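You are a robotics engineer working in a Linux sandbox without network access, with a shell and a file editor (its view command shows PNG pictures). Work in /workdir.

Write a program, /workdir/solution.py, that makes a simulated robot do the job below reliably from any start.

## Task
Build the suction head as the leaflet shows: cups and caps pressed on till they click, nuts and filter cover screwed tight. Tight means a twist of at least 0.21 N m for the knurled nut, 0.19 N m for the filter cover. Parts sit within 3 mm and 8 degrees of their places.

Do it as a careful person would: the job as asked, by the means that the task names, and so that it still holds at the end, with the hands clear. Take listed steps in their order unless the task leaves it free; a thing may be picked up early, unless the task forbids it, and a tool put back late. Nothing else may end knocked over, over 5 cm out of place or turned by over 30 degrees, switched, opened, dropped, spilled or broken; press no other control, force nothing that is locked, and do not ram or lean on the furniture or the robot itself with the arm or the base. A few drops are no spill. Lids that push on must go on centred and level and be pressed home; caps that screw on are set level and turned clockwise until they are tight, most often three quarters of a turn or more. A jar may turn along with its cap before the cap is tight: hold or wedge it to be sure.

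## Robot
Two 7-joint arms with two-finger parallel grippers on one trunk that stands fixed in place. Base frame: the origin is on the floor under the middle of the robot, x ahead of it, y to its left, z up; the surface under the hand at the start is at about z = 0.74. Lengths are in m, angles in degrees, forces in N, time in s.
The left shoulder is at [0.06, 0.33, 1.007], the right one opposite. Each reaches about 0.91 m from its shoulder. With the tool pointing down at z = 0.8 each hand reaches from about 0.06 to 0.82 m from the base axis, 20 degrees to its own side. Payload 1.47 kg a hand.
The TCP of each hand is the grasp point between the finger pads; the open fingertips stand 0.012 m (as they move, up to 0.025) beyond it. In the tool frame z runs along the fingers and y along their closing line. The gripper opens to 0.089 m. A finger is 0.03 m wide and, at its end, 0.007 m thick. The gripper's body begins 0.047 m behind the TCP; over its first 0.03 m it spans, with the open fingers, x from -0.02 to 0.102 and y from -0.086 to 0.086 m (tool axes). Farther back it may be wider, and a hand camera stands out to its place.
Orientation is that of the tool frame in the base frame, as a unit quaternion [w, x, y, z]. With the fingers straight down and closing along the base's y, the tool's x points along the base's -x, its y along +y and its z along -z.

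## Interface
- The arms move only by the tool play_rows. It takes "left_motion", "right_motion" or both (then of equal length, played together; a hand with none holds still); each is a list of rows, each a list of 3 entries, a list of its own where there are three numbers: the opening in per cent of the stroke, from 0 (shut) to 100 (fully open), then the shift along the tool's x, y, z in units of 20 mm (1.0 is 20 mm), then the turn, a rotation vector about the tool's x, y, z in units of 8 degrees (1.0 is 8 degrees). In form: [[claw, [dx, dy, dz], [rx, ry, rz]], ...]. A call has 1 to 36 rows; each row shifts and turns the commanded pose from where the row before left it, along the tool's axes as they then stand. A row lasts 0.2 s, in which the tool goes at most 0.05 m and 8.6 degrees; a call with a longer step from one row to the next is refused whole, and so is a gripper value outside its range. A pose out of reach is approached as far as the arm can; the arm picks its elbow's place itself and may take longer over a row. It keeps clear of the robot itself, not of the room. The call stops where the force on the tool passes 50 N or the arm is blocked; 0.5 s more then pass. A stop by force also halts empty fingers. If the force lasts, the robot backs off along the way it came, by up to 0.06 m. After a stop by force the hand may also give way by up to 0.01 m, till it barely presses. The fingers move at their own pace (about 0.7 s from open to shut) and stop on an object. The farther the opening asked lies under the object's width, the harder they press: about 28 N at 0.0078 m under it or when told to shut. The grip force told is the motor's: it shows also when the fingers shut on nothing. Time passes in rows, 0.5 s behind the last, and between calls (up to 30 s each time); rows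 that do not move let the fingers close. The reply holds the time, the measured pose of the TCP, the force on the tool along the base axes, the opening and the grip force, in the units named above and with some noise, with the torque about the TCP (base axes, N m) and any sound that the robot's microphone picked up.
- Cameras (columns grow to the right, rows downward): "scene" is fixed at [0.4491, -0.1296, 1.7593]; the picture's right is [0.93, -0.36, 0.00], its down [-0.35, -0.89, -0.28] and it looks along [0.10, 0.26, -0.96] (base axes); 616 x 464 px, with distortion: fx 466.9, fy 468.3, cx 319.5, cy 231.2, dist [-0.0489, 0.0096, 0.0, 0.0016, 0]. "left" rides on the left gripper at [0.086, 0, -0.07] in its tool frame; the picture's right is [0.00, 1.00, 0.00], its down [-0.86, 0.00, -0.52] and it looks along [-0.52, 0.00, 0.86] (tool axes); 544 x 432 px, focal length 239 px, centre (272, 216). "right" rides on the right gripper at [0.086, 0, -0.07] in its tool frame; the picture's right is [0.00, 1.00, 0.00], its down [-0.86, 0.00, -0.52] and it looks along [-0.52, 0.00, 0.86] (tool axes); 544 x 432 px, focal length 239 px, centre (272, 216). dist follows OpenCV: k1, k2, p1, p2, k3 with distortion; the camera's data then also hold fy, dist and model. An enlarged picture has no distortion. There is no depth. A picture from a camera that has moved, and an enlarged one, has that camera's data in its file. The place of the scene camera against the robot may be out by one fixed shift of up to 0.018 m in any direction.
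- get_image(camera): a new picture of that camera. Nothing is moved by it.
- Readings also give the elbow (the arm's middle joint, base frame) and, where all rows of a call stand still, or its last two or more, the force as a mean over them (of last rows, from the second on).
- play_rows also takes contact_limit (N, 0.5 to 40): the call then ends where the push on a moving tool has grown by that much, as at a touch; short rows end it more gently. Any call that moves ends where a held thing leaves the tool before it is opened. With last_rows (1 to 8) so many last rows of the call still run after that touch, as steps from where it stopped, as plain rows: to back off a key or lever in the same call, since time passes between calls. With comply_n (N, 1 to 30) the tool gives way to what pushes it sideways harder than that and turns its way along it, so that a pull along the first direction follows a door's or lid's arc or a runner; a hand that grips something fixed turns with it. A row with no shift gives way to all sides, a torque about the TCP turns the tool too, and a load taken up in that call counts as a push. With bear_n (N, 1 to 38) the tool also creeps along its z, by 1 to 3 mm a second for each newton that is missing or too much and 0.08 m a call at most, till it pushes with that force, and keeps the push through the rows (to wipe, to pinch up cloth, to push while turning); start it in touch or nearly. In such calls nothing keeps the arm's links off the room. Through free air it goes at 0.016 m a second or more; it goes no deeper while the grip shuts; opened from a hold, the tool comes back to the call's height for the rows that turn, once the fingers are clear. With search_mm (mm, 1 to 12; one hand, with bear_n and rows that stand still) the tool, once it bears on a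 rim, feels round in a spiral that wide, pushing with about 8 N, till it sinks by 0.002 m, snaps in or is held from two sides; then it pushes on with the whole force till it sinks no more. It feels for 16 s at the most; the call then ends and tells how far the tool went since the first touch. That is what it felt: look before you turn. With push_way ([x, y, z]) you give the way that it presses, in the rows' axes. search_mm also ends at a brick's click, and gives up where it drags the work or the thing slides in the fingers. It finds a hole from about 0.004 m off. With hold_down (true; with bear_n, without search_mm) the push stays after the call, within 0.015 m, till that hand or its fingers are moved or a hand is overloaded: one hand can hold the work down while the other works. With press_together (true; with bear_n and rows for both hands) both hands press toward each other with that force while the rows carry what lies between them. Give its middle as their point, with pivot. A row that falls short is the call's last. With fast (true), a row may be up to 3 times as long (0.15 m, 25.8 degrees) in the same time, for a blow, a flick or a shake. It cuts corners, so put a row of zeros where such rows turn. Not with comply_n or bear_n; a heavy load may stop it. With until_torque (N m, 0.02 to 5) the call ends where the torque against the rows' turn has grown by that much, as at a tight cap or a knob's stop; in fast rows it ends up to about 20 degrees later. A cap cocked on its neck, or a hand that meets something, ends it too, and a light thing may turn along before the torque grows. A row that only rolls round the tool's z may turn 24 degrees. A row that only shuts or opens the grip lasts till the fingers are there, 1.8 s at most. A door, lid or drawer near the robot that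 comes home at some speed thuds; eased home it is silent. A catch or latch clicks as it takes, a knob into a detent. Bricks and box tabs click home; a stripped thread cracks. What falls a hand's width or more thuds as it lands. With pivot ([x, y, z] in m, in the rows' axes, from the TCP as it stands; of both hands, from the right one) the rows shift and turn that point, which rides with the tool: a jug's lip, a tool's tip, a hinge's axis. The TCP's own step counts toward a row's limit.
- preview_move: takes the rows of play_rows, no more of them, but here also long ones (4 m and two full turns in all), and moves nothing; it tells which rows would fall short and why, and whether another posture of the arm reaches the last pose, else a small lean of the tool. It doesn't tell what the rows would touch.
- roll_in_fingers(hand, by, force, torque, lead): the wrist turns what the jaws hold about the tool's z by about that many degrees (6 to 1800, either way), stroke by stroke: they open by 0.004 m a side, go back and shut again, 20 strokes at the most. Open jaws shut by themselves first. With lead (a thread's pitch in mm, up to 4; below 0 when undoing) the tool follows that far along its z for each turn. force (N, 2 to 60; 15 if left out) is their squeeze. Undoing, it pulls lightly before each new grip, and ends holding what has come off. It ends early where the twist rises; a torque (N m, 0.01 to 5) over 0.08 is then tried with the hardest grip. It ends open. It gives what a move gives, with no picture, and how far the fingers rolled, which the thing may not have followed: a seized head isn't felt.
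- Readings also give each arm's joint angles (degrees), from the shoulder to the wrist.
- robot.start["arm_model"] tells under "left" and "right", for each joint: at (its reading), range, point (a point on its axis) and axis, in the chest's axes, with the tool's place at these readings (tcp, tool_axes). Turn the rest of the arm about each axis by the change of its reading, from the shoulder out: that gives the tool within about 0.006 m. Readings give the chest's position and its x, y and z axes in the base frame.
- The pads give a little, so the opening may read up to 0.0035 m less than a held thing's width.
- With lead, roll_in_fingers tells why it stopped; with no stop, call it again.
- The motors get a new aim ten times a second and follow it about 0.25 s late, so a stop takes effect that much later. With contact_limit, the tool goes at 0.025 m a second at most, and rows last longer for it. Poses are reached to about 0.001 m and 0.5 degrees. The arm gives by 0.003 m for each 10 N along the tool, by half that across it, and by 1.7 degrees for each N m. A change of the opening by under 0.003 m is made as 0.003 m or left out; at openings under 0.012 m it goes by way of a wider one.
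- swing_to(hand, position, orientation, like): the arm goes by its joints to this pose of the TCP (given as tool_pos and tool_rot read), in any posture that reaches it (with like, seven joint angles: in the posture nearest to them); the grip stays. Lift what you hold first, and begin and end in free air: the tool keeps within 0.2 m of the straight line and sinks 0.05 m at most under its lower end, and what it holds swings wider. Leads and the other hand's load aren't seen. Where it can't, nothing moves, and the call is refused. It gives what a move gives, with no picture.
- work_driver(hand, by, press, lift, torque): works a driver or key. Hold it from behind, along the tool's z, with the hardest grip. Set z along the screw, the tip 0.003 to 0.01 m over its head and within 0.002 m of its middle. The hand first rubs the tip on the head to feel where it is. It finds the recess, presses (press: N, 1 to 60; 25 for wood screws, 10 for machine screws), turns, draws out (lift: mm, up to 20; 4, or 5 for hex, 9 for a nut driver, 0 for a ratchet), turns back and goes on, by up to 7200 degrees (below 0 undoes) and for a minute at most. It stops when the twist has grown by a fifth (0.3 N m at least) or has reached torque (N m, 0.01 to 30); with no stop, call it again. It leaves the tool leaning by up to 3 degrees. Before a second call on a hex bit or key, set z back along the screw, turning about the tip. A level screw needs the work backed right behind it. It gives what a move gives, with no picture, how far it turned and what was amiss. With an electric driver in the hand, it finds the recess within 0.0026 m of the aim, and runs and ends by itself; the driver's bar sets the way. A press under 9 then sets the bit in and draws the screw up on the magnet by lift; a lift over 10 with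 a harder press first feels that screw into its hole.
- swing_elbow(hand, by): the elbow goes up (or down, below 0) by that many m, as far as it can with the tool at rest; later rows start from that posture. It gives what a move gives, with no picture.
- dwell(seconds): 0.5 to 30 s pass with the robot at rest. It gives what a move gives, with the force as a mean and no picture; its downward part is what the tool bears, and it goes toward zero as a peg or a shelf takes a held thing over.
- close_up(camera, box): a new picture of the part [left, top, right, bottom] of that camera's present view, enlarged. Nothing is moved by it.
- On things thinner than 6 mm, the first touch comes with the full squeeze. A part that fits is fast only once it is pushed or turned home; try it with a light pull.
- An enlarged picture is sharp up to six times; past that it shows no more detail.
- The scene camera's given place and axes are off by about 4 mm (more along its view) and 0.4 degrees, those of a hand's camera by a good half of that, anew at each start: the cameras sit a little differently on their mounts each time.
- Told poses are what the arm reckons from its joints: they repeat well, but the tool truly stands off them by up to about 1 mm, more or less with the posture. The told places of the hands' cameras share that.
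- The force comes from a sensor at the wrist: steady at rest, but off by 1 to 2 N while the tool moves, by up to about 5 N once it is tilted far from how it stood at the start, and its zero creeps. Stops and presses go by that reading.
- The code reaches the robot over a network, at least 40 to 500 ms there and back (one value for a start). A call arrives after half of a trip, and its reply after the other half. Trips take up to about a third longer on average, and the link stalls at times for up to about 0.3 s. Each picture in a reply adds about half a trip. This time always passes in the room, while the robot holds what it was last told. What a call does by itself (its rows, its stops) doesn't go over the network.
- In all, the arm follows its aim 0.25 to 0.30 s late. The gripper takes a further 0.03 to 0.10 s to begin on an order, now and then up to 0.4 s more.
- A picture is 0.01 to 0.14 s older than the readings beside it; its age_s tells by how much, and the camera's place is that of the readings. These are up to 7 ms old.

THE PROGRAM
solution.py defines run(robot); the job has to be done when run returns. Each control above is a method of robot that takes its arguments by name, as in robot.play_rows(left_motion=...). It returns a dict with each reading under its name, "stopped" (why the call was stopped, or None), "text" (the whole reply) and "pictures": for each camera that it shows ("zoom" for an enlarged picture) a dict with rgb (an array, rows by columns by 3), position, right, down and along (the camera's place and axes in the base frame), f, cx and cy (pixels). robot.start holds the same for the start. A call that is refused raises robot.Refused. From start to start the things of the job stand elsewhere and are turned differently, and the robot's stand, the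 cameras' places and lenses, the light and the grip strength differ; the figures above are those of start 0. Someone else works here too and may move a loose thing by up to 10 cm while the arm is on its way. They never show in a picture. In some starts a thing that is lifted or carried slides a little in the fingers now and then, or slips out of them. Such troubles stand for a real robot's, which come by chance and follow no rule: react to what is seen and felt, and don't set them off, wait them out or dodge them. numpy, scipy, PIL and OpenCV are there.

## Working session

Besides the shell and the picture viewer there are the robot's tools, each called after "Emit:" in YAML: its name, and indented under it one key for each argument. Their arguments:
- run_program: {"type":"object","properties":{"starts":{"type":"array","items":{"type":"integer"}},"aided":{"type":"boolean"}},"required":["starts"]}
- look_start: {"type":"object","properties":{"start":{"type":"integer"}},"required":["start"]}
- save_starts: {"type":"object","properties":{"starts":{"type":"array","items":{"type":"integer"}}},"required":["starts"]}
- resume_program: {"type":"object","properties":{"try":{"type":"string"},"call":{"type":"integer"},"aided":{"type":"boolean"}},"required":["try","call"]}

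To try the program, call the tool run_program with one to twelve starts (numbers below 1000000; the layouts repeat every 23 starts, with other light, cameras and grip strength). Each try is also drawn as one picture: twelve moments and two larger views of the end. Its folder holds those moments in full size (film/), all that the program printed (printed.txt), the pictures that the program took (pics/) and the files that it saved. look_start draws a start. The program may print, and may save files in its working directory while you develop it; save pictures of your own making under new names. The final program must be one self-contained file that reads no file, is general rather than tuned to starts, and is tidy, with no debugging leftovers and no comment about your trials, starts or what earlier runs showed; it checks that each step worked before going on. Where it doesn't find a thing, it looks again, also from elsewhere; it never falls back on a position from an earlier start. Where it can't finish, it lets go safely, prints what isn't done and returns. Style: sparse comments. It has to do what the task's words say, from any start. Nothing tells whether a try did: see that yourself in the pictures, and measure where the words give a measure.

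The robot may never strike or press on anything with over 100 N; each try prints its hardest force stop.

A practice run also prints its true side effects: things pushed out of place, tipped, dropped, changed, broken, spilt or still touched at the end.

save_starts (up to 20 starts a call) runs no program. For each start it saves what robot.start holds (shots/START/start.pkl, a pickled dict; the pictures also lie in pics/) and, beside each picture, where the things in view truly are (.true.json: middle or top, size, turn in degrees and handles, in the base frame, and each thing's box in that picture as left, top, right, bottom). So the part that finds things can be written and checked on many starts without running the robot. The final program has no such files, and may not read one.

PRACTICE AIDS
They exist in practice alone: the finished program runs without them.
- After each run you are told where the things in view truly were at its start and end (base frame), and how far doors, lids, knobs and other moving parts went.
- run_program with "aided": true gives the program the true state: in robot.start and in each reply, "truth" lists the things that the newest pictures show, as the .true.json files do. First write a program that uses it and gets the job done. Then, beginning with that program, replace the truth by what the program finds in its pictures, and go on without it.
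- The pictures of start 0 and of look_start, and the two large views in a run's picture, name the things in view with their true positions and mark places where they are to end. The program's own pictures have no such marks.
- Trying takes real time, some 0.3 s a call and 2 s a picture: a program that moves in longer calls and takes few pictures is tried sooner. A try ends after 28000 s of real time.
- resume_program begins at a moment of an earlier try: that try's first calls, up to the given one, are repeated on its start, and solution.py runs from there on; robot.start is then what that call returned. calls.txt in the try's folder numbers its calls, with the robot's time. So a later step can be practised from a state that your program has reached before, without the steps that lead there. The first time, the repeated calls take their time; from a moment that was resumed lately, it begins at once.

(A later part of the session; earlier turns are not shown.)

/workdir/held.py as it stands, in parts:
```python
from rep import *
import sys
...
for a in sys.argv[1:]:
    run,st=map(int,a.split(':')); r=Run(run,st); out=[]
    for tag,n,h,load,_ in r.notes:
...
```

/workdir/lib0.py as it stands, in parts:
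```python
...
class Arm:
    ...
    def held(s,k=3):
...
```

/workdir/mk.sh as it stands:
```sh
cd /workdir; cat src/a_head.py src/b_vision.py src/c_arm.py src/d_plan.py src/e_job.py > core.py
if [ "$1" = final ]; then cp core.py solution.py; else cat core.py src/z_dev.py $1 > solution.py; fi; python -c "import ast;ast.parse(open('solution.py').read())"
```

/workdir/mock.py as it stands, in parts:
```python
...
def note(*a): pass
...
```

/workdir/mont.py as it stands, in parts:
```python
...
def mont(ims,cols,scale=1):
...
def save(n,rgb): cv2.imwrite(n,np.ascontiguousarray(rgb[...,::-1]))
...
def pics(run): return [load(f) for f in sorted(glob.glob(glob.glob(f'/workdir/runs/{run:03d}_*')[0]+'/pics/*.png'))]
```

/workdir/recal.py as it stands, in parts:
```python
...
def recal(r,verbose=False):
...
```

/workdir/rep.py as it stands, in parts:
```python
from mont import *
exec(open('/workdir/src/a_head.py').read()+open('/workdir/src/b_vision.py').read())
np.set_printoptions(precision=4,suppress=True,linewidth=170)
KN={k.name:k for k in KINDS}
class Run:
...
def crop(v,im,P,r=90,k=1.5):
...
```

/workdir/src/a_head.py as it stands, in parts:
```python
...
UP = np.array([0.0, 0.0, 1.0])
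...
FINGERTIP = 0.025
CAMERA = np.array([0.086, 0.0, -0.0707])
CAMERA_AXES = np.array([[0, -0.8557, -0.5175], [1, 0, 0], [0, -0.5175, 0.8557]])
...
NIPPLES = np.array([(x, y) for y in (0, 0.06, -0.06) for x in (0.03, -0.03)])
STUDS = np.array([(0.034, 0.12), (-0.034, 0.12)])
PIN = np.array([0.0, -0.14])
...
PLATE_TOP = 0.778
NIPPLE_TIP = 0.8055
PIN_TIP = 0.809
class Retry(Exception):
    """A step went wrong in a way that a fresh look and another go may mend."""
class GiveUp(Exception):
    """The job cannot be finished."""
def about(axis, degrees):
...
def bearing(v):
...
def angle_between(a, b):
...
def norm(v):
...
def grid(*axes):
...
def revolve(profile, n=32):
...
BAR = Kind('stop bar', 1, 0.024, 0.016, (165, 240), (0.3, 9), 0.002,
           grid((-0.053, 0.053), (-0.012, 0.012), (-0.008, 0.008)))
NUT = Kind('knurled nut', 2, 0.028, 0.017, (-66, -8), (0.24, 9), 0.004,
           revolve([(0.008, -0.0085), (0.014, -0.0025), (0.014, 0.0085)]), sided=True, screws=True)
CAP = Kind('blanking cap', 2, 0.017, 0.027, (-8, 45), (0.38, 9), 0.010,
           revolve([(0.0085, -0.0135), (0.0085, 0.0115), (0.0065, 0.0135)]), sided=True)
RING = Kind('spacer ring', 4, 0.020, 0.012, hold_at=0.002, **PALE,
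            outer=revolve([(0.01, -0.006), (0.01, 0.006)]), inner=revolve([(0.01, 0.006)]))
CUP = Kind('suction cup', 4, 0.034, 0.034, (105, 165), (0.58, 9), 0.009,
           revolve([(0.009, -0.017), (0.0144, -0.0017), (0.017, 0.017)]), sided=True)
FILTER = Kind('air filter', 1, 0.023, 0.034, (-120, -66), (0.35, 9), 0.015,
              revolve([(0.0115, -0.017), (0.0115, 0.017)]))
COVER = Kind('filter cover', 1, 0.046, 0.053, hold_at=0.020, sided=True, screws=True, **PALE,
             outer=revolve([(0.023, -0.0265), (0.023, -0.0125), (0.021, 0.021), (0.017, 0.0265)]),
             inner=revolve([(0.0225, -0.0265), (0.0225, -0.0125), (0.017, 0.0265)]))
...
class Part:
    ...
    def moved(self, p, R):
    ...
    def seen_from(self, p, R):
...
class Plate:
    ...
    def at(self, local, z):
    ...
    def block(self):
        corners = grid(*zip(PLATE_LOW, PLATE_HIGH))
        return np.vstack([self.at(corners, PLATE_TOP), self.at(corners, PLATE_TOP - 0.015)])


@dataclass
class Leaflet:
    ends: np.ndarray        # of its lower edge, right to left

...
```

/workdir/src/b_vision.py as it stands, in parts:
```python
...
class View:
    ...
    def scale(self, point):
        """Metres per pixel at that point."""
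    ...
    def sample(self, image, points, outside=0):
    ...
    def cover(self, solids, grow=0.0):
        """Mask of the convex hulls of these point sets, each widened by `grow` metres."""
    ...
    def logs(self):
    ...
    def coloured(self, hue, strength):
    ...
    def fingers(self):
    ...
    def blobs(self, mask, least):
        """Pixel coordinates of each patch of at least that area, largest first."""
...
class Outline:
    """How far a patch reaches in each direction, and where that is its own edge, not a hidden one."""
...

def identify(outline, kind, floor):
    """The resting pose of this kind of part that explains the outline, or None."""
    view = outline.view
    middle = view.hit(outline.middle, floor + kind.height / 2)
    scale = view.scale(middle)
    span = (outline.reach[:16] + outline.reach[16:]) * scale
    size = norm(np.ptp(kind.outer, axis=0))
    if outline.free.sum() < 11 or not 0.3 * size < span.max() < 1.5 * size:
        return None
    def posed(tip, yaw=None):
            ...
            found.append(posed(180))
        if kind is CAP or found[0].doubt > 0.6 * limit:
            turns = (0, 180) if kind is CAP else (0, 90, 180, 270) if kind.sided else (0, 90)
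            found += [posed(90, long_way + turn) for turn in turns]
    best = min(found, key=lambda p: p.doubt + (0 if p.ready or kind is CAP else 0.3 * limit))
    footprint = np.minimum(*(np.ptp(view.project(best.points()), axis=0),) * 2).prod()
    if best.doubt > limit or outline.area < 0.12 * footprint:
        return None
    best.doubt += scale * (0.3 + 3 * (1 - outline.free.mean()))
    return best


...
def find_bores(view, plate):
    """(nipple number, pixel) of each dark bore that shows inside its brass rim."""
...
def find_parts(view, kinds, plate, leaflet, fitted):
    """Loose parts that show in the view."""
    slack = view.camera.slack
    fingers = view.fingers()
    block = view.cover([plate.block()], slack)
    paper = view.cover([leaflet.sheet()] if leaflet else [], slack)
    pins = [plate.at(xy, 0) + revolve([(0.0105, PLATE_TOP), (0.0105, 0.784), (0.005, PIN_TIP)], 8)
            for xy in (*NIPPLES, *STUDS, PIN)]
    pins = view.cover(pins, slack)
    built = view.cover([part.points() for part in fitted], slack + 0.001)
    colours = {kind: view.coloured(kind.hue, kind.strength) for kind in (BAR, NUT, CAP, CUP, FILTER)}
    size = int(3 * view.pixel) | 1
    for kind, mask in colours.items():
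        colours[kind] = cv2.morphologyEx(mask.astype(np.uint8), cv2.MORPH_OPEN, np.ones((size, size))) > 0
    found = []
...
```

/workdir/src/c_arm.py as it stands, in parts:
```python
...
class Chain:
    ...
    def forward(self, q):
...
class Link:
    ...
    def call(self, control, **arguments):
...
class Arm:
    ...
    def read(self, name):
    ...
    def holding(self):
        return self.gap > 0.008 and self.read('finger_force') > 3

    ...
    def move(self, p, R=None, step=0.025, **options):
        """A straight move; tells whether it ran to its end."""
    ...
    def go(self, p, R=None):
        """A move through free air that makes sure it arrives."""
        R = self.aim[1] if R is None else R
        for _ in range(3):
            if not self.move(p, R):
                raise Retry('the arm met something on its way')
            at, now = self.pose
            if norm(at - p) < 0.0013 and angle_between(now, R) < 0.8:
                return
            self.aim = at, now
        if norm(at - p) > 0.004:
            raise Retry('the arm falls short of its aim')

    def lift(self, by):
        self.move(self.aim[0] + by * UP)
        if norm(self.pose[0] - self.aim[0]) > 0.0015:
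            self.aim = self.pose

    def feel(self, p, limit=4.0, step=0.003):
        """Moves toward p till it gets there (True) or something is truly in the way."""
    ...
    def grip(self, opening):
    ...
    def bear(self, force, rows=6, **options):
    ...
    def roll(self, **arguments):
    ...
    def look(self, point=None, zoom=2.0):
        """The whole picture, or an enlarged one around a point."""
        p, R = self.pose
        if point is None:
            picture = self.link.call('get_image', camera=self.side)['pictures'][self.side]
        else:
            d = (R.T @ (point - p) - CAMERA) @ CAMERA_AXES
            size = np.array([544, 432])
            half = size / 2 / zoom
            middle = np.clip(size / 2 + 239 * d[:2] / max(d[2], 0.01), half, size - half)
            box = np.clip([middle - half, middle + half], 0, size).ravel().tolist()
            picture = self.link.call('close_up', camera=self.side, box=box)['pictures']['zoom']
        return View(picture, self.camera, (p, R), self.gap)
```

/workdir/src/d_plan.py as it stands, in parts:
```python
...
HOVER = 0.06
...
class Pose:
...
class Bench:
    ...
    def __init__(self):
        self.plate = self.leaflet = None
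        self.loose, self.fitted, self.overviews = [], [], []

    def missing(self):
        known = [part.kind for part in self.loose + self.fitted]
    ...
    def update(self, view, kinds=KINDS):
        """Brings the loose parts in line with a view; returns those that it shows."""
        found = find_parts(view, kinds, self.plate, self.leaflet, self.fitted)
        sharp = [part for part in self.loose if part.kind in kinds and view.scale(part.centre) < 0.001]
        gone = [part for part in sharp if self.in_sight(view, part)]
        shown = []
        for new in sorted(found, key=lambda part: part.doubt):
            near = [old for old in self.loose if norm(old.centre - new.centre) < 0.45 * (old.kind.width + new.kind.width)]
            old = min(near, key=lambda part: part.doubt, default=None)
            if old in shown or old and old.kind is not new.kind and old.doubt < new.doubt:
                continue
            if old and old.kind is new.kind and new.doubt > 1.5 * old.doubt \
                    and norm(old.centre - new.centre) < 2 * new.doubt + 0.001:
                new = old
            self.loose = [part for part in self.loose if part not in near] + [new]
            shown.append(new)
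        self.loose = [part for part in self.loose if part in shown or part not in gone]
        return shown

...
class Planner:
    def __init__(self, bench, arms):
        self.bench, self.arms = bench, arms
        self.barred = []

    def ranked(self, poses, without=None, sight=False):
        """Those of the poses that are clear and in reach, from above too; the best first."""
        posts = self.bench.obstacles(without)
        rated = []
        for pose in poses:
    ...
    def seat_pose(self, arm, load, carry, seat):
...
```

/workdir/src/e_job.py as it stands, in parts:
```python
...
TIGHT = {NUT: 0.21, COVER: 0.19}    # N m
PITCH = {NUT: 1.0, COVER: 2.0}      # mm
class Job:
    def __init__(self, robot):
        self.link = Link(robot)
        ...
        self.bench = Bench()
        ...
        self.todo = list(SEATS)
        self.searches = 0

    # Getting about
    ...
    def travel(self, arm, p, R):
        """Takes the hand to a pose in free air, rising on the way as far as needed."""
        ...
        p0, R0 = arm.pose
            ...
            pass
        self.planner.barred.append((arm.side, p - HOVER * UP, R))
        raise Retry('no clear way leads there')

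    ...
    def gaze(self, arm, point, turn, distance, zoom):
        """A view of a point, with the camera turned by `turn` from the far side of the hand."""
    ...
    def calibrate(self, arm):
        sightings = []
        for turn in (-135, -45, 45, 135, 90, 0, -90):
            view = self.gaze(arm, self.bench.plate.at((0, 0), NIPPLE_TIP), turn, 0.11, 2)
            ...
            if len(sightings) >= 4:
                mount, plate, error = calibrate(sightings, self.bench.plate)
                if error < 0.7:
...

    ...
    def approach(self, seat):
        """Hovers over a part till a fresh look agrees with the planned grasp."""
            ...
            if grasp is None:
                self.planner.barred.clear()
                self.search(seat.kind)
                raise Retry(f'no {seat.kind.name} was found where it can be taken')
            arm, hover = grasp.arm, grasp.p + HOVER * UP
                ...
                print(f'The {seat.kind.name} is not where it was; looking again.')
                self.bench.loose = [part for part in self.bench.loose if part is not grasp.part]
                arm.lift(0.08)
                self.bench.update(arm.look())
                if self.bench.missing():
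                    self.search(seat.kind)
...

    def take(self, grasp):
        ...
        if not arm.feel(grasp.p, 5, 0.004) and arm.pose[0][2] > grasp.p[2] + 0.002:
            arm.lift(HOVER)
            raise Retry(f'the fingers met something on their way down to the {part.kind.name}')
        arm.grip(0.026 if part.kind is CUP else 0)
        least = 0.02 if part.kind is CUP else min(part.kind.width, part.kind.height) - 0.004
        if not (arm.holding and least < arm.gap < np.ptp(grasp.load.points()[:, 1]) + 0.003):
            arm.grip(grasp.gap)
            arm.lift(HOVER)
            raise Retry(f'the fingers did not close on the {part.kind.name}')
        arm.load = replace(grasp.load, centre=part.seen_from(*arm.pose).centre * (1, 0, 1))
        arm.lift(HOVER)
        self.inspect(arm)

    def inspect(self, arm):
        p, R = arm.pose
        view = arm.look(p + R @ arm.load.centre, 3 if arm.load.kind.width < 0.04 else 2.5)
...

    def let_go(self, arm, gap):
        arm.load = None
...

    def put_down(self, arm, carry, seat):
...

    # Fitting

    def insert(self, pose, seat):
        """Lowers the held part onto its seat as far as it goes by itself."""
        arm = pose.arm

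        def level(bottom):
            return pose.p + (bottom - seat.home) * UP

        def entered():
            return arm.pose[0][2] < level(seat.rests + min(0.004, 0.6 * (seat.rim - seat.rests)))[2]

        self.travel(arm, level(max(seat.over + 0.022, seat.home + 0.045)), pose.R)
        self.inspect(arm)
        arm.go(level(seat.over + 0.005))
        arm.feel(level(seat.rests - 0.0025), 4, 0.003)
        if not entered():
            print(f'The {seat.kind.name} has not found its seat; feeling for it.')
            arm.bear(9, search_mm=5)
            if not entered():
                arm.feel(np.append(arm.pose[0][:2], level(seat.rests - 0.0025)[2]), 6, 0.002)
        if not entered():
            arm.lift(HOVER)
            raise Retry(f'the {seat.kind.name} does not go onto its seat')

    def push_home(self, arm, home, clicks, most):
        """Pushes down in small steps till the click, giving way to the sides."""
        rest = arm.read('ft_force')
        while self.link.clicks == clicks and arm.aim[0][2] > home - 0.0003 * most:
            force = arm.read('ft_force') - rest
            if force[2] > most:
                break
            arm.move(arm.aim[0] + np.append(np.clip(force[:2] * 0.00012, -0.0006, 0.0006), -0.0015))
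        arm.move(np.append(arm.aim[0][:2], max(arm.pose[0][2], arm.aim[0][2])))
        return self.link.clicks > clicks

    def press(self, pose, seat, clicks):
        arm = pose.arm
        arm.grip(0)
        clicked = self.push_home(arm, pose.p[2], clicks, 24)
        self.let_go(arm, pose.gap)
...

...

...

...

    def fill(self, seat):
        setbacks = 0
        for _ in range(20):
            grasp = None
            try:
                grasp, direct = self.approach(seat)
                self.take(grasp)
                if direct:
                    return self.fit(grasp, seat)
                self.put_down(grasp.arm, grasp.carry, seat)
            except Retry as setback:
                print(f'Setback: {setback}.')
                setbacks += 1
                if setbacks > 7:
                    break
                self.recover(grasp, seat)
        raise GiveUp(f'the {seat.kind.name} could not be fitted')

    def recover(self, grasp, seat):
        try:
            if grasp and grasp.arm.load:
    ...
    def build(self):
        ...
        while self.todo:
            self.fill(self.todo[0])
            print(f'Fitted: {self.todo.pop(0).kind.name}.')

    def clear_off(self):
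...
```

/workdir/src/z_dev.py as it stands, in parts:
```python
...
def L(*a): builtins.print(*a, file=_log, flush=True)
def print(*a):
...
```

```bash
cd /workdir && sed -i 's/^from rep import \*/from recal import */; s/r=Run(run,st); out=\[\]/r=Run(run,st); recal(r); out=[]/' held.py && python held.py 12:100 12:101 12:102 12:103
```

```text
12:100 16bar:-5.5/1.0 17bar:-5.5/0.6 22nut:0.9/0.3 23nut:1.1/0.4 26nut:1.4/0.9 28nut:0.9/0.2 29nut:0.6/0.2 32cap:0.8/0.1 34cap:-1.5/0.3 36cap:-0.3/0.1 37cap:0.1/0.4 40cap:-0.4/0.1 42cap:-0.8/0.2 44cap:-0.4/0.2 45cap:-0.3/0.2 48rin:0.2/0.1 49rin:0.0/10.5 52rin:-0.4/0.1 53rin:5.0/2.2 56rin:-0.7/0.1 57rin:-0.0/10.7 60rin:-1.1/0.3 61rin:-0.7/0.3 65cup:-1.1/0.8 66cup:-0.9/0.7 69cup:-0.0/0.8 70cup:-0.0/0.8 73cup:0.2/0.7 74cup:0.2/0.7
12:101 16bar:-0.4/0.4 18bar:-7.4/0.1 19bar:-7.4/0.1 22nut:1.1/0.2 23nut:1.0/0.2 26nut:1.1/0.2 27nut:1.1/0.2 30cap:0.5/0.2 32cap:-0.5/0.2 34cap:0.0/0.7 35cap:-0.5/0.1 38cap:-0.1/0.2 40cap:-1.6/0.5 42cap:0.0/1.0 43cap:-0.4/0.1 46rin:1.1/0.1 47rin:0.1/10.6 50rin:0.9/0.1 51rin:0.9/0.1 54rin:1.4/0.4 55rin:0.0/10.6 58rin:1.8/0.1 59rin:-4.6/2.3 62cup:0.2/0.5 63cup:0.3/0.7
12:102 16bar:-6.7/0.9 17bar:-6.7/0.9 20nut:1.3/0.3 21nut:1.2/0.3 24nut:0.2/0.1 26nut:0.6/0.2 27nut:0.6/0.2 30cap:0.3/0.1 33cap:-1.0/0.1 35cap:-0.2/0.8 36cap:-0.0/0.1 39cap:-0.2/0.1 41cap:-0.4/0.3 43cap:-0.1/0.1 44cap:-0.2/0.1 47rin:0.6/0.1 48rin:0.0/10.6 51rin:-0.8/0.4 52rin:5.9/1.9 55rin:0.5/0.1 56rin:2.1/5.1 59rin:0.2/0.2 60rin:0.8/0.0 63cup:0.3/1.3 64cup:0.1/0.7 67cup:-1.6/1.4 68cup:-1.2/0.8 71cup:-1.4/1.3 72cup:-1.2/0.8
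12:103 16bar:-7.6/0.1 18bar:-10.0/0.2 19bar:-10.0/0.1 22nut:0.2/0.2 23nut:0.1/0.3 26nut:2.1/1.6 27nut:2.0/0.1 30cap:-0.5/0.4 35cap:-0.8/0.2 37cap:0.6/0.2 44cap:-0.2/1.3 47cap:1.5/0.2 50cap:0.7/1.3 53cap:0.1/0.1 56cap:0.5/1.3 59cap:0.9/0.2 62cap:1.4/1.3 65cap:1.2/0.2 68cap:0.1/1.3 71cap:1.1/0.2 74cap:1.4/1.3 77cap:0.6/0.4 80cap:0.9/1.3 83cap:0.6/0.6
```

```bash
cd /workdir && python - <<'E'
from mont import *
P=pics(10); print(len(P))
save('view/m.png',mont([p['rgb'] for p in P[-9:]],3,0.75))
E
```

```text
14
```

View /workdir/view/m.png

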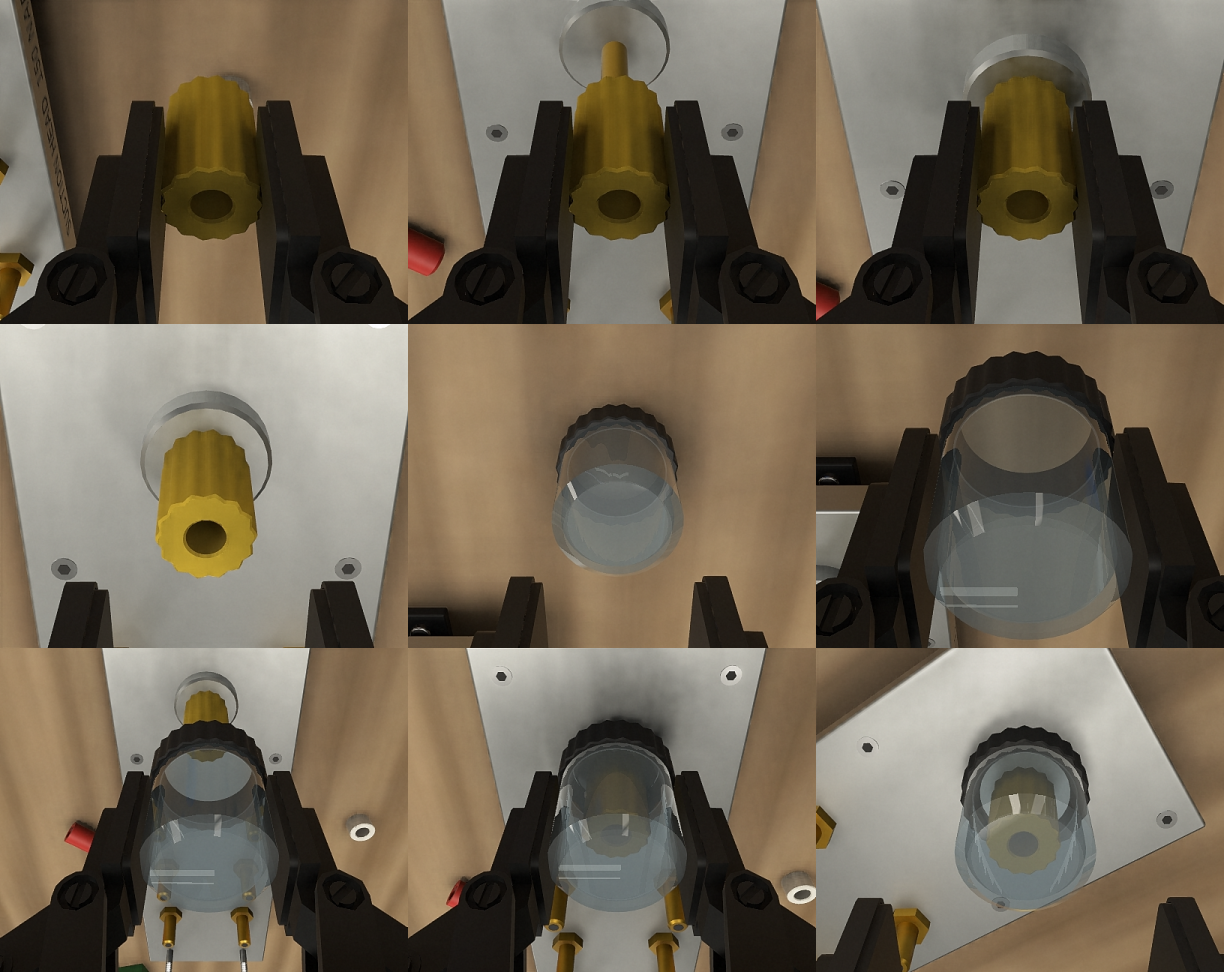

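```bash
cd /workdir && cp -r src src_012 && python - <<'E'
def sub(f,old,new,n=1):
    s=open(f).read(); assert s.count(old)>=1,(f,old); open(f,'w').write(s.replace(old,new) if n==0 else s.replace(old,new,n))
def between(f,a,b,new):
    s=open(f).read(); i=s.index(a); j=s.index(b,i); open(f,'w').write(s[:i]+new+s[j:])
A,B,C,D,J='src/a_head.py','src/b_vision.py','src/c_arm.py','src/d_plan.py','src/e_job.py'
sub(A,"CAMERA = np.array([0.086, 0.0, -0.0707])","CAMERA = np.array([0.086, 0.0, -0.07])")
sub(A,'''        return np.vstack([self.at(corners, PLATE_TOP), self.at(corners, PLATE_TOP - 0.015)])
''','''        return np.vstack([self.at(corners, PLATE_TOP), self.at(corners, PLATE_TOP - 0.015)])

    def pins(self):
        shape = revolve([(0.0105, PLATE_TOP), (0.0105, 0.784), (0.005, PIN_TIP)], 8)
        return [self.at(xy, 0) + shape for xy in (*NIPPLES, *STUDS, PIN)]
''')
between(B,"    pins = [plate.at(xy, 0)","    built =","    pins = view.cover(plate.pins(), slack)\n")
sub(B,'''    best.doubt += scale * (0.3''','''    if kind is CAP and not best.lying:
        best = posed(180 if is_hollow(view, best) else 0)
    best.doubt += scale * (0.3''')
sub(B,'''def identify(outline''','''def is_hollow(view, cap):
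    """Whether a standing cap shows its dark bore."""
    top, red = cap.centre + cap.kind.height / 2 * UP, view.logs[..., 0] + view.logs[..., 2]
    middle, rim = (np.median(view.sample(red, top + revolve([(r, 0)], 12))) for r in (0.002, 0.0062))
    return middle < rim - 0.4


def identify(outline''')
open(B,'a').write('''
def slide_in_fingers(view, load, lookalikes):
    """How far a held part shows off its place between the fingers, in metres."""
    p, R = view.tool
    hidden = view.fingers() | view.cover(lookalikes, 0.002) | ~view.cover([load.moved(p, R).points()], 0.012)
    patches = view.blobs(view.coloured(load.kind.hue, load.kind.strength) & ~hidden, 200)
    if not patches:
        return 0.0
    part = Outline(view, patches[0], hidden).fit(lambda x: load.moved(p + x[0] * R[:, 0], R), [0.0])
    return (part.seen_from(p, R).centre - load.centre)[0]


def share_seen(view, part):
    """The share of a part's near side that has the part's colour."""
    kind = part.kind
    if kind is BAR:
        points = part.points(grid((-0.047, -0.02, 0, 0.02, 0.047), (-0.008, 0, 0.008), (0.008,)))
    else:
        wall = revolve([(0.45 * kind.width, z) for z in (-0.002, 0, 0.002)]) - (kind is COVER) * 0.019 * UP
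        toward = (view.position - part.centre)[:2]
        points = part.centre + wall[wall[:, :2] @ toward > 0.35 * kind.width * norm(toward)]
    dark = view.logs[..., 2] < view.camera.wood[2] - 0.8
    return view.sample(dark if kind is COVER else view.coloured(kind.hue, kind.strength), points).mean()

''')
sub(C,"self.read('finger_force') > 3","self.read('finger_force') > 1.5")
sub(C,"if norm(at - p) < 0.0013 and angle_between(now, R) < 0.8:","if norm(at - p) < 0.0025 and angle_between(now, R) < 1.2:")
sub(C,"if norm(self.pose[0] - self.aim[0]) > 0.0015:","if norm(self.pose[0] - self.aim[0]) > 0.0025:")
sub(C,'''        p, R = self.pose
        if point is None:''','''        self.link.call('dwell', seconds=0.5)
        p, R = self.pose
        if point is None:''')
sub(D,'''        self.loose, self.fitted, self.overviews = [], [], []
''','''        self.loose, self.fitted, self.overviews = [], [], []
        self.unconfirmed = []   # parts that a closer look did not show
''')
between(D,"        shown = []\n","            self.loose = [part for part in self.loose if part not in near]",'''        shown = []
        for new in sorted(found, key=lambda part: part.doubt):
            near = [old for old in self.loose if norm(old.centre - new.centre) < 0.45 * (old.kind.width + new.kind.width)]
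            old = min(near, key=lambda part: part.doubt, default=None)
            if old in shown or old and old.kind is not new.kind and old.doubt < new.doubt:
                continue
            if view.scale(new.centre) > 0.0005:
                if sum(part.kind is new.kind and norm(part.centre - new.centre) < 0.015 for part in self.unconfirmed) > 2:
                    continue
                if old and old.kind is new.kind and new.doubt > 1.5 * old.doubt \\
                        and norm(old.centre - new.centre) < 2 * new.doubt + 0.001:
                    new = old
''')
sub(D,'''        self.barred = []

''','''        self.barred = []

    def bar(self, pose):
        self.barred.append((pose.arm.side, pose.p, pose.R))

''')
sub(J,"self.planner.barred.append((arm.side, p - HOVER * UP, R))","self.planner.bar(Pose(arm, p - HOVER * UP, R))")
between(J,"        for turn in (-135, -45, 45, 135, 90, 0, -90):","                mount, plate, error",'''        for turn, y in ((-135, 1), (-81, -1), (-27, 1), (27, -1), (81, 1), (135, -1), (45, 0), (-45, 0), (0, 0)):
            view = self.gaze(arm, self.bench.plate.at((0, 0.06 * y), NIPPLE_TIP), turn, 0.11, 1.8)
            bores = find_bores(view, self.bench.plate) if view else []
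            if len(bores) >= 2:
                sightings.append((view, bores))
            if len(sightings) >= (6 if y else 4):
''')
sub(J,'''                self.planner.barred.clear()
''','''                self.planner.barred.clear()
                self.bench.unconfirmed.clear()
''')
sub(J,'''                self.bench.loose = [part for part in self.bench.loose if part is not grasp.part]
''','''                self.bench.loose = [part for part in self.bench.loose if part is not grasp.part]
                self.bench.unconfirmed.append(grasp.part)
                self.planner.bar(grasp)
''')
between(J,"        arm.lift(HOVER)\n        self.inspect(arm)","    def let_go(",'''        arm.lift(HOVER)

    def has_slid(self, arm):
        kind, (p, R) = arm.load.kind, arm.pose
        view = arm.look(p + R @ arm.load.centre, 1.3 if kind is BAR else 2)
        note('held', arm, view)
        if kind in (RING, COVER):
            return False
        lookalikes = [part.points() for part in self.bench.loose + self.bench.fitted if part.kind is kind]
        slide = slide_in_fingers(view, arm.load, lookalikes + (arm.plate.pins() if kind in (NUT, FILTER) else []))
        L('  slide %s %.1f' % (kind.name, slide * 1e3))
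        return abs(slide) > 0.0025

''')
between(J,"    # Fitting\n","    def fill(",'''    # Fitting

    def is_on(self, pose, seat, bottom):
        """Whether a look from above shows the part on its seat."""
        part = seat.part(pose.arm.plate, bottom)
        view = pose.arm.look(part.centre, 1.5 if seat.kind is BAR else 3)
        note('seated', pose.arm, view, part)
        L('  share %s %.2f' % (seat.kind.name, share_seen(view, part)))
        return share_seen(view, part) > 0.6

    def insert(self, pose, seat):
        """Lowers the held part onto its seat as far as it goes by itself."""
        arm = pose.arm

        def level(bottom):
            return pose.p + (bottom - seat.home) * UP

        def entered():
            return arm.pose[0][2] < level(seat.rests + min(0.004, 0.6 * (seat.rim - seat.rests)))[2]

        self.travel(arm, level(max(seat.over + 0.022, seat.home + 0.045)), pose.R)
        if self.setbacks < 3 and self.has_slid(arm):
            raise Retry(f'the {seat.kind.name} has slid in the fingers')
        arm.go(level(seat.over + 0.005))
        arm.feel(level(seat.rests - 0.0025), 4, 0.003)
        if not entered():
            print(f'The {seat.kind.name} has not found its seat; feeling for it.')
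            arm.bear(9, search_mm=5)
            if not entered():
                arm.feel(np.append(arm.pose[0][:2], level(seat.rests - 0.0025)[2]), 6, 0.002)
        if not entered():
            arm.lift(HOVER)
            raise Retry(f'the {seat.kind.name} does not go onto its seat')

    def regain(self, pose, seat):
        """Takes hold of a part again that has slipped out and landed on its seat."""
        arm = pose.arm
        arm.grip(pose.gap)
        self.travel(arm, pose.p + HOVER * UP, pose.R)
        if not self.is_on(pose, seat, seat.rests):
            return False
        if arm.feel(pose.p + (seat.rests - seat.home) * UP):
            arm.grip(0)
        return arm.holding

    def push_home(self, arm, lowest, clicks, most):
        """Pushes down in steps till the click or that force, giving way to the sides."""
        rest, start = arm.read('ft_force'), arm.aim[0]
        for _ in range(24):
            force = arm.read('ft_force') - rest
            if self.link.clicks > clicks or force[2] > most or arm.pose[0][2] < lowest:
                break
            arm.move(arm.aim[0] + np.append(np.clip(force[:2] * 0.00015, -0.001, 0.001), -0.0025))
        arm.move(np.append(start[:2], max(arm.pose[0][2], arm.aim[0][2])))

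    def press(self, pose, seat, clicks):
        """Presses the part on in the grip and then, if need be, from above; tells whether it clicked."""
        arm = pose.arm
        arm.grip(0)
        self.push_home(arm, pose.p[2] - 0.008, clicks, 22)
        self.let_go(arm, pose.gap)
        for most in (26, 32, 36):
            if self.link.clicks > clicks or not self.is_on(pose, seat, seat.rests):
                break
            arm.grip(0.022 if seat.kind is CUP else 0.0)
            lean = np.sign(np.round(pose.R[2, 0], 2))
            top = arm.plate.at(seat.xy, seat.home + seat.kind.height) - pose.R @ (-0.012 * lean, 0, FINGERTIP)
            arm.go(top + 0.018 * UP)
            arm.feel(top - 0.001 * UP, 4, 0.002)
            self.push_home(arm, top[2] - 0.005, clicks, most)
            arm.lift(0.02)
            arm.grip(pose.gap)
            arm.go(pose.p + HOVER * UP)
        return self.link.clicks > clicks

    def twist(self, arm, goal):
        """Turns on with a full grip in small steps; gives the largest torque that was held."""
        q = arm.read('joint angles')
        _, R, _, axes = arm.chain.forward(q)
        back = (np.clip(q[6], -135, 135) - q[6]) * np.sign(axes[6] @ R[:, 2])
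        arm.move(arm.aim[0], arm.aim[1] @ about('z', back))
        rest = arm.read('torque')[2]
        arm.grip(0)
        torque = most = 0.0
        for _ in range(12):
            arm.move(arm.aim[0], arm.aim[1] @ about('z', max(0.3, 4 * (goal - torque))))
            torque = arm.read('torque')[2] - rest
            most = max(most, torque)
            if most >= goal:
                break
        return most

    def screw(self, pose, seat):
        """Turns the part down its thread; tells whether it is tight."""
        arm, kind = pose.arm, seat.kind
        needed = 360 * (seat.rests - seat.home) * 1000 / PITCH[kind]
        turned, tight = 0.0, False
        while turned < needed + 1500 and not tight:
            by, rose = arm.roll(by=float(np.clip(needed + 200 - turned, 300, 1800)), torque=TIGHT[kind] + 0.05,
                                lead=PITCH[kind], force=15 if turned < needed + 400 else 25)
            turned += max(by, 100)
            if not arm.holding and arm.pose[0][2] < pose.p[2] - 0.001:
                arm.move(np.append(arm.aim[0][:2], pose.p[2] + 0.001))
            if rose or turned > needed + 150:
                torque = self.twist(arm, TIGHT[kind] + 0.06)
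                tight = torque > 1.15 * TIGHT[kind]
                L('  turned %.0f torque %.3f' % (turned, torque))
                arm.grip(pose.gap + 0.004)
        if tight and turned < 0.6 * needed:
            tight = False
            arm.roll(by=-min(turned + 720, 1800), lead=-PITCH[kind], force=40)
            if arm.holding:
                arm.load = pose.load
                arm.grip(0)
                arm.lift(HOVER)
                raise Retry(f'the {kind.name} went on askew')
        arm.lift(HOVER)
        return tight

    def fit(self, grasp, seat):
        """Puts the held part on its seat and fastens it; tells whether it is fast."""
        arm = grasp.arm
        pose = self.planner.seat_pose(arm, arm.load, grasp.carry, seat)
        if pose is None:
            raise Retry(f'the {seat.kind.name} is not held so that it can be fitted')
        clicks = self.link.clicks
        try:
            self.insert(pose, seat)
        except Retry:
            if arm.load or not self.regain(pose, seat):
                raise
        arm.load, fast = None, True
        if seat.kind.screws:
            fast = self.screw(pose, seat)
        elif seat.kind in (CAP, CUP):
            fast = self.press(pose, seat, clicks)
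        else:
            self.let_go(arm, pose.gap)
        if not self.is_on(pose, seat, seat.home if fast else seat.rests):
            L('  NOT ON')
            if not (fast and seat.rests > seat.home):
                raise Retry(f'the {seat.kind.name} is not on its seat')
        self.bench.fitted.append(seat.part(arm.plate))
        return fast

''')
between(J,"    def fill(","    def recover(",'''    def fill(self, seat):
        self.setbacks = 0
        self.planner.barred.clear()
        for _ in range(24):
            grasp = None
            try:
                grasp, direct = self.approach(seat)
                self.take(grasp)
                if direct:
                    return self.fit(grasp, seat)
                self.put_down(grasp.arm, grasp.carry, seat)
            except Retry as setback:
                print(f'Setback: {setback}.')
                self.setbacks += 1
                if self.setbacks > 7:
                    break
                self.recover(grasp, seat)
        raise GiveUp(f'the {seat.kind.name} could not be fitted')

''')
sub(J,'''            self.fill(self.todo[0])
            print(f'Fitted: {self.todo.pop(0).kind.name}.')
''','''            if not self.fill(self.todo[0]):
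                raise GiveUp(f'the {self.todo[0].kind.name} is on its seat but not fast')
            print(f'Fitted: {self.todo.pop(0).kind.name}.')
''')
sub(J,"        self.searches = 0\n","        self.searches = self.setbacks = 0\n")
E
cat > t_share.py <<'E'
from recal import *
import sys
for a in sys.argv[1:]:
    run,st=map(int,a.split(':')); r=Run(run,st)
    if run==12: recal(r)
    out=[]
    for tag,n,h,load,part in r.notes:
        if tag!='seated': continue
        v=r.view(n); P=Part(KN[part[0]],part[1],part[2]); out.append('%s %.2f'%(part[0].split()[-1][:3],share_seen(v,P)))
    print(a,' '.join(out))
    # empty seats
    neg={}
    for n in range(7,15):
        v=r.view(n); pl=r.plate[v.side]
        for k,xys,b in ((RING,NIPPLES,.783),(CAP,NIPPLES,.785),(CUP,NIPPLES,.798),(FILTER,[PIN],.787),(COVER,[PIN],.7845),(NUT,STUDS,.7996),(BAR,[STUDS.mean(0)],.778)):
            for xy in xys:
                neg.setdefault(k.name,[]).append(share_seen(v,Part(k,pl.at(xy,b+k.height/2),pl.frame)))
    print('   empty max',{k:round(float(np.nanmax(x)),2) for k,x in neg.items()})
E
python t_share.py 12:100 12:101 12:102 12:103
```

```text
12:100 bar 0.93 nut 1.00 nut 1.00 cap 1.00 cap 1.00 rin 1.00 rin 1.00 rin 1.00 rin 1.00 cup 0.33 cup 0.29
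   empty max {'spacer ring': 0.57, 'blanking cap': 0.0, 'suction cup': 0.0, 'air filter': 0.0, 'filter cover': 0.14, 'knurled nut': 0.0, 'stop bar': 0.0}
12:101 bar 0.93 nut 1.00 nut 1.00 cap 1.00 cap 1.00 rin 1.00 rin 1.00 rin 1.00 rin 1.00
   empty max {'spacer ring': 0.76, 'blanking cap': 0.0, 'suction cup': 0.0, 'air filter': 0.0, 'filter cover': 0.1, 'knurled nut': 0.0, 'stop bar': 0.0}
12:102 bar 0.93 nut 1.00 nut 0.48 cap 1.00 cap 1.00 rin 1.00 rin 1.00 rin 1.00 rin 1.00 cup 0.14 cup 0.19
   empty max {'spacer ring': 0.67, 'blanking cap': 0.0, 'suction cup': 0.0, 'air filter': 0.0, 'filter cover': 0.0, 'knurled nut': 0.0, 'stop bar': 0.0}
12:103 bar 0.93 nut 1.00 nut 1.00
   empty max {'spacer ring': 0.86, 'blanking cap': 0.0, 'suction cup': 0.0, 'air filter': 0.24, 'filter cover': 0.0, 'knurled nut': 0.0, 'stop bar': 0.0}
```

```bash
cd /workdir && python - <<'E'
def between(f,a,b,new):
    s=open(f).read(); i=s.index(a); j=s.index(b,i); open(f,'w').write(s[:i]+new+s[j:])
between('src/b_vision.py',"    else:\n        wall = revolve","    dark = view.logs",'''    else:
        across = np.linspace(-1, 1, 5) * (0.002 if kind is RING else 0.25 * kind.width)
        heights = (-0.022, -0.019, -0.016) if kind is COVER else kind.height * np.array([0.1, 0.25, 0.4])
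        near = about('z', bearing(view.position - part.centre))
        points = part.centre + grid(((0.48 if kind is COVER else 0.36) * kind.width,), across, heights) @ near.T
''')
E
python t_share.py 12:100 12:101 12:102 12:103; python - <<'E'
from recal import *
r=Run(12,102); recal(r); ims=[]
for tag,n,h,load,part in r.notes:
    if tag=='seated' and part[0].split()[-1] in ('nut','cup'):
        v=r.view(n); k=KN[part[0]]; P=Part(k,part[1],part[2]); a=crop(v,v.picture['rgb'],P.centre,100,1.5)
        m=(v.coloured(k.hue,k.strength)*255).astype(np.uint8); ims+= [a,crop(v,np.dstack([m]*3),P.centre,100,1.5)]
save('view/m.png',mont(ims,4))
E
```

```text
12:100 bar 0.93 nut 1.00 nut 1.00 cap 1.00 cap 1.00 rin 1.00 rin 1.00 rin 1.00 rin 1.00 cup 1.00 cup 1.00
   empty max {'spacer ring': 0.0, 'blanking cap': 0.0, 'suction cup': 0.0, 'air filter': 0.0, 'filter cover': 0.27, 'knurled nut': 0.0, 'stop bar': 0.0}
12:101 bar 0.93 nut 1.00 nut 1.00 cap 1.00 cap 1.00 rin 1.00 rin 1.00 rin 0.93 rin 1.00
   empty max {'spacer ring': 0.0, 'blanking cap': 0.0, 'suction cup': 0.0, 'air filter': 0.0, 'filter cover': 0.2, 'knurled nut': 0.0, 'stop bar': 0.0}
12:102 bar 0.93 nut 1.00 nut 1.00 cap 1.00 cap 1.00 rin 1.00 rin 1.00 rin 1.00 rin 1.00 cup 0.87 cup 0.87
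   empty max {'spacer ring': 0.0, 'blanking cap': 0.0, 'suction cup': 0.0, 'air filter': 0.0, 'filter cover': 0.2, 'knurled nut': 0.0, 'stop bar': 0.0}
12:103 bar 0.93 nut 1.00 nut 1.00
   empty max {'spacer ring': 0.0, 'blanking cap': 0.0, 'suction cup': 0.0, 'air filter': 0.0, 'filter cover': 0.2, 'knurled nut': 0.0, 'stop bar': 0.0}
```

View /workdir/view/m.png

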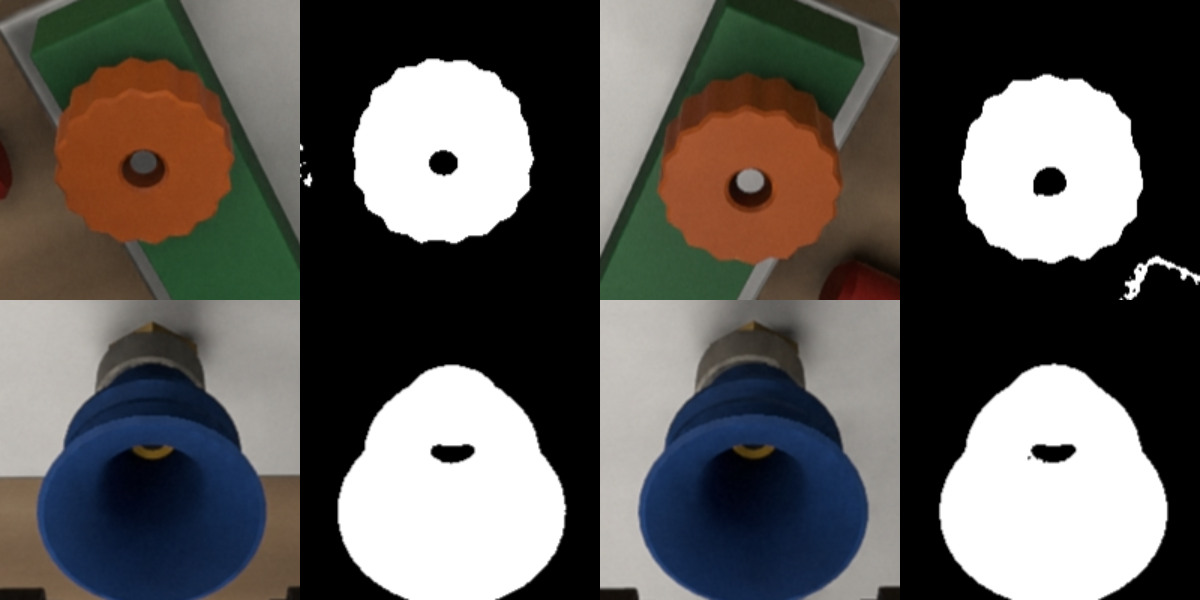

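```bash
cd /workdir && cat > mk.sh <<'E'
cd /workdir; cat src/a_head.py src/b_vision.py src/c_arm.py src/d_plan.py src/e_job.py > core.py
if [ "$1" = final ]; then grep -vE '^\s*(note|L)\(' core.py > solution.py; else cat core.py src/z_dev.py $1 > solution.py; fi; python -c "import ast;ast.parse(open('solution.py').read())"
E
sh mk.sh; python -m pyflakes solution.py 2>&1 | head
```

```text
python3.13: No module named pyflakes
```

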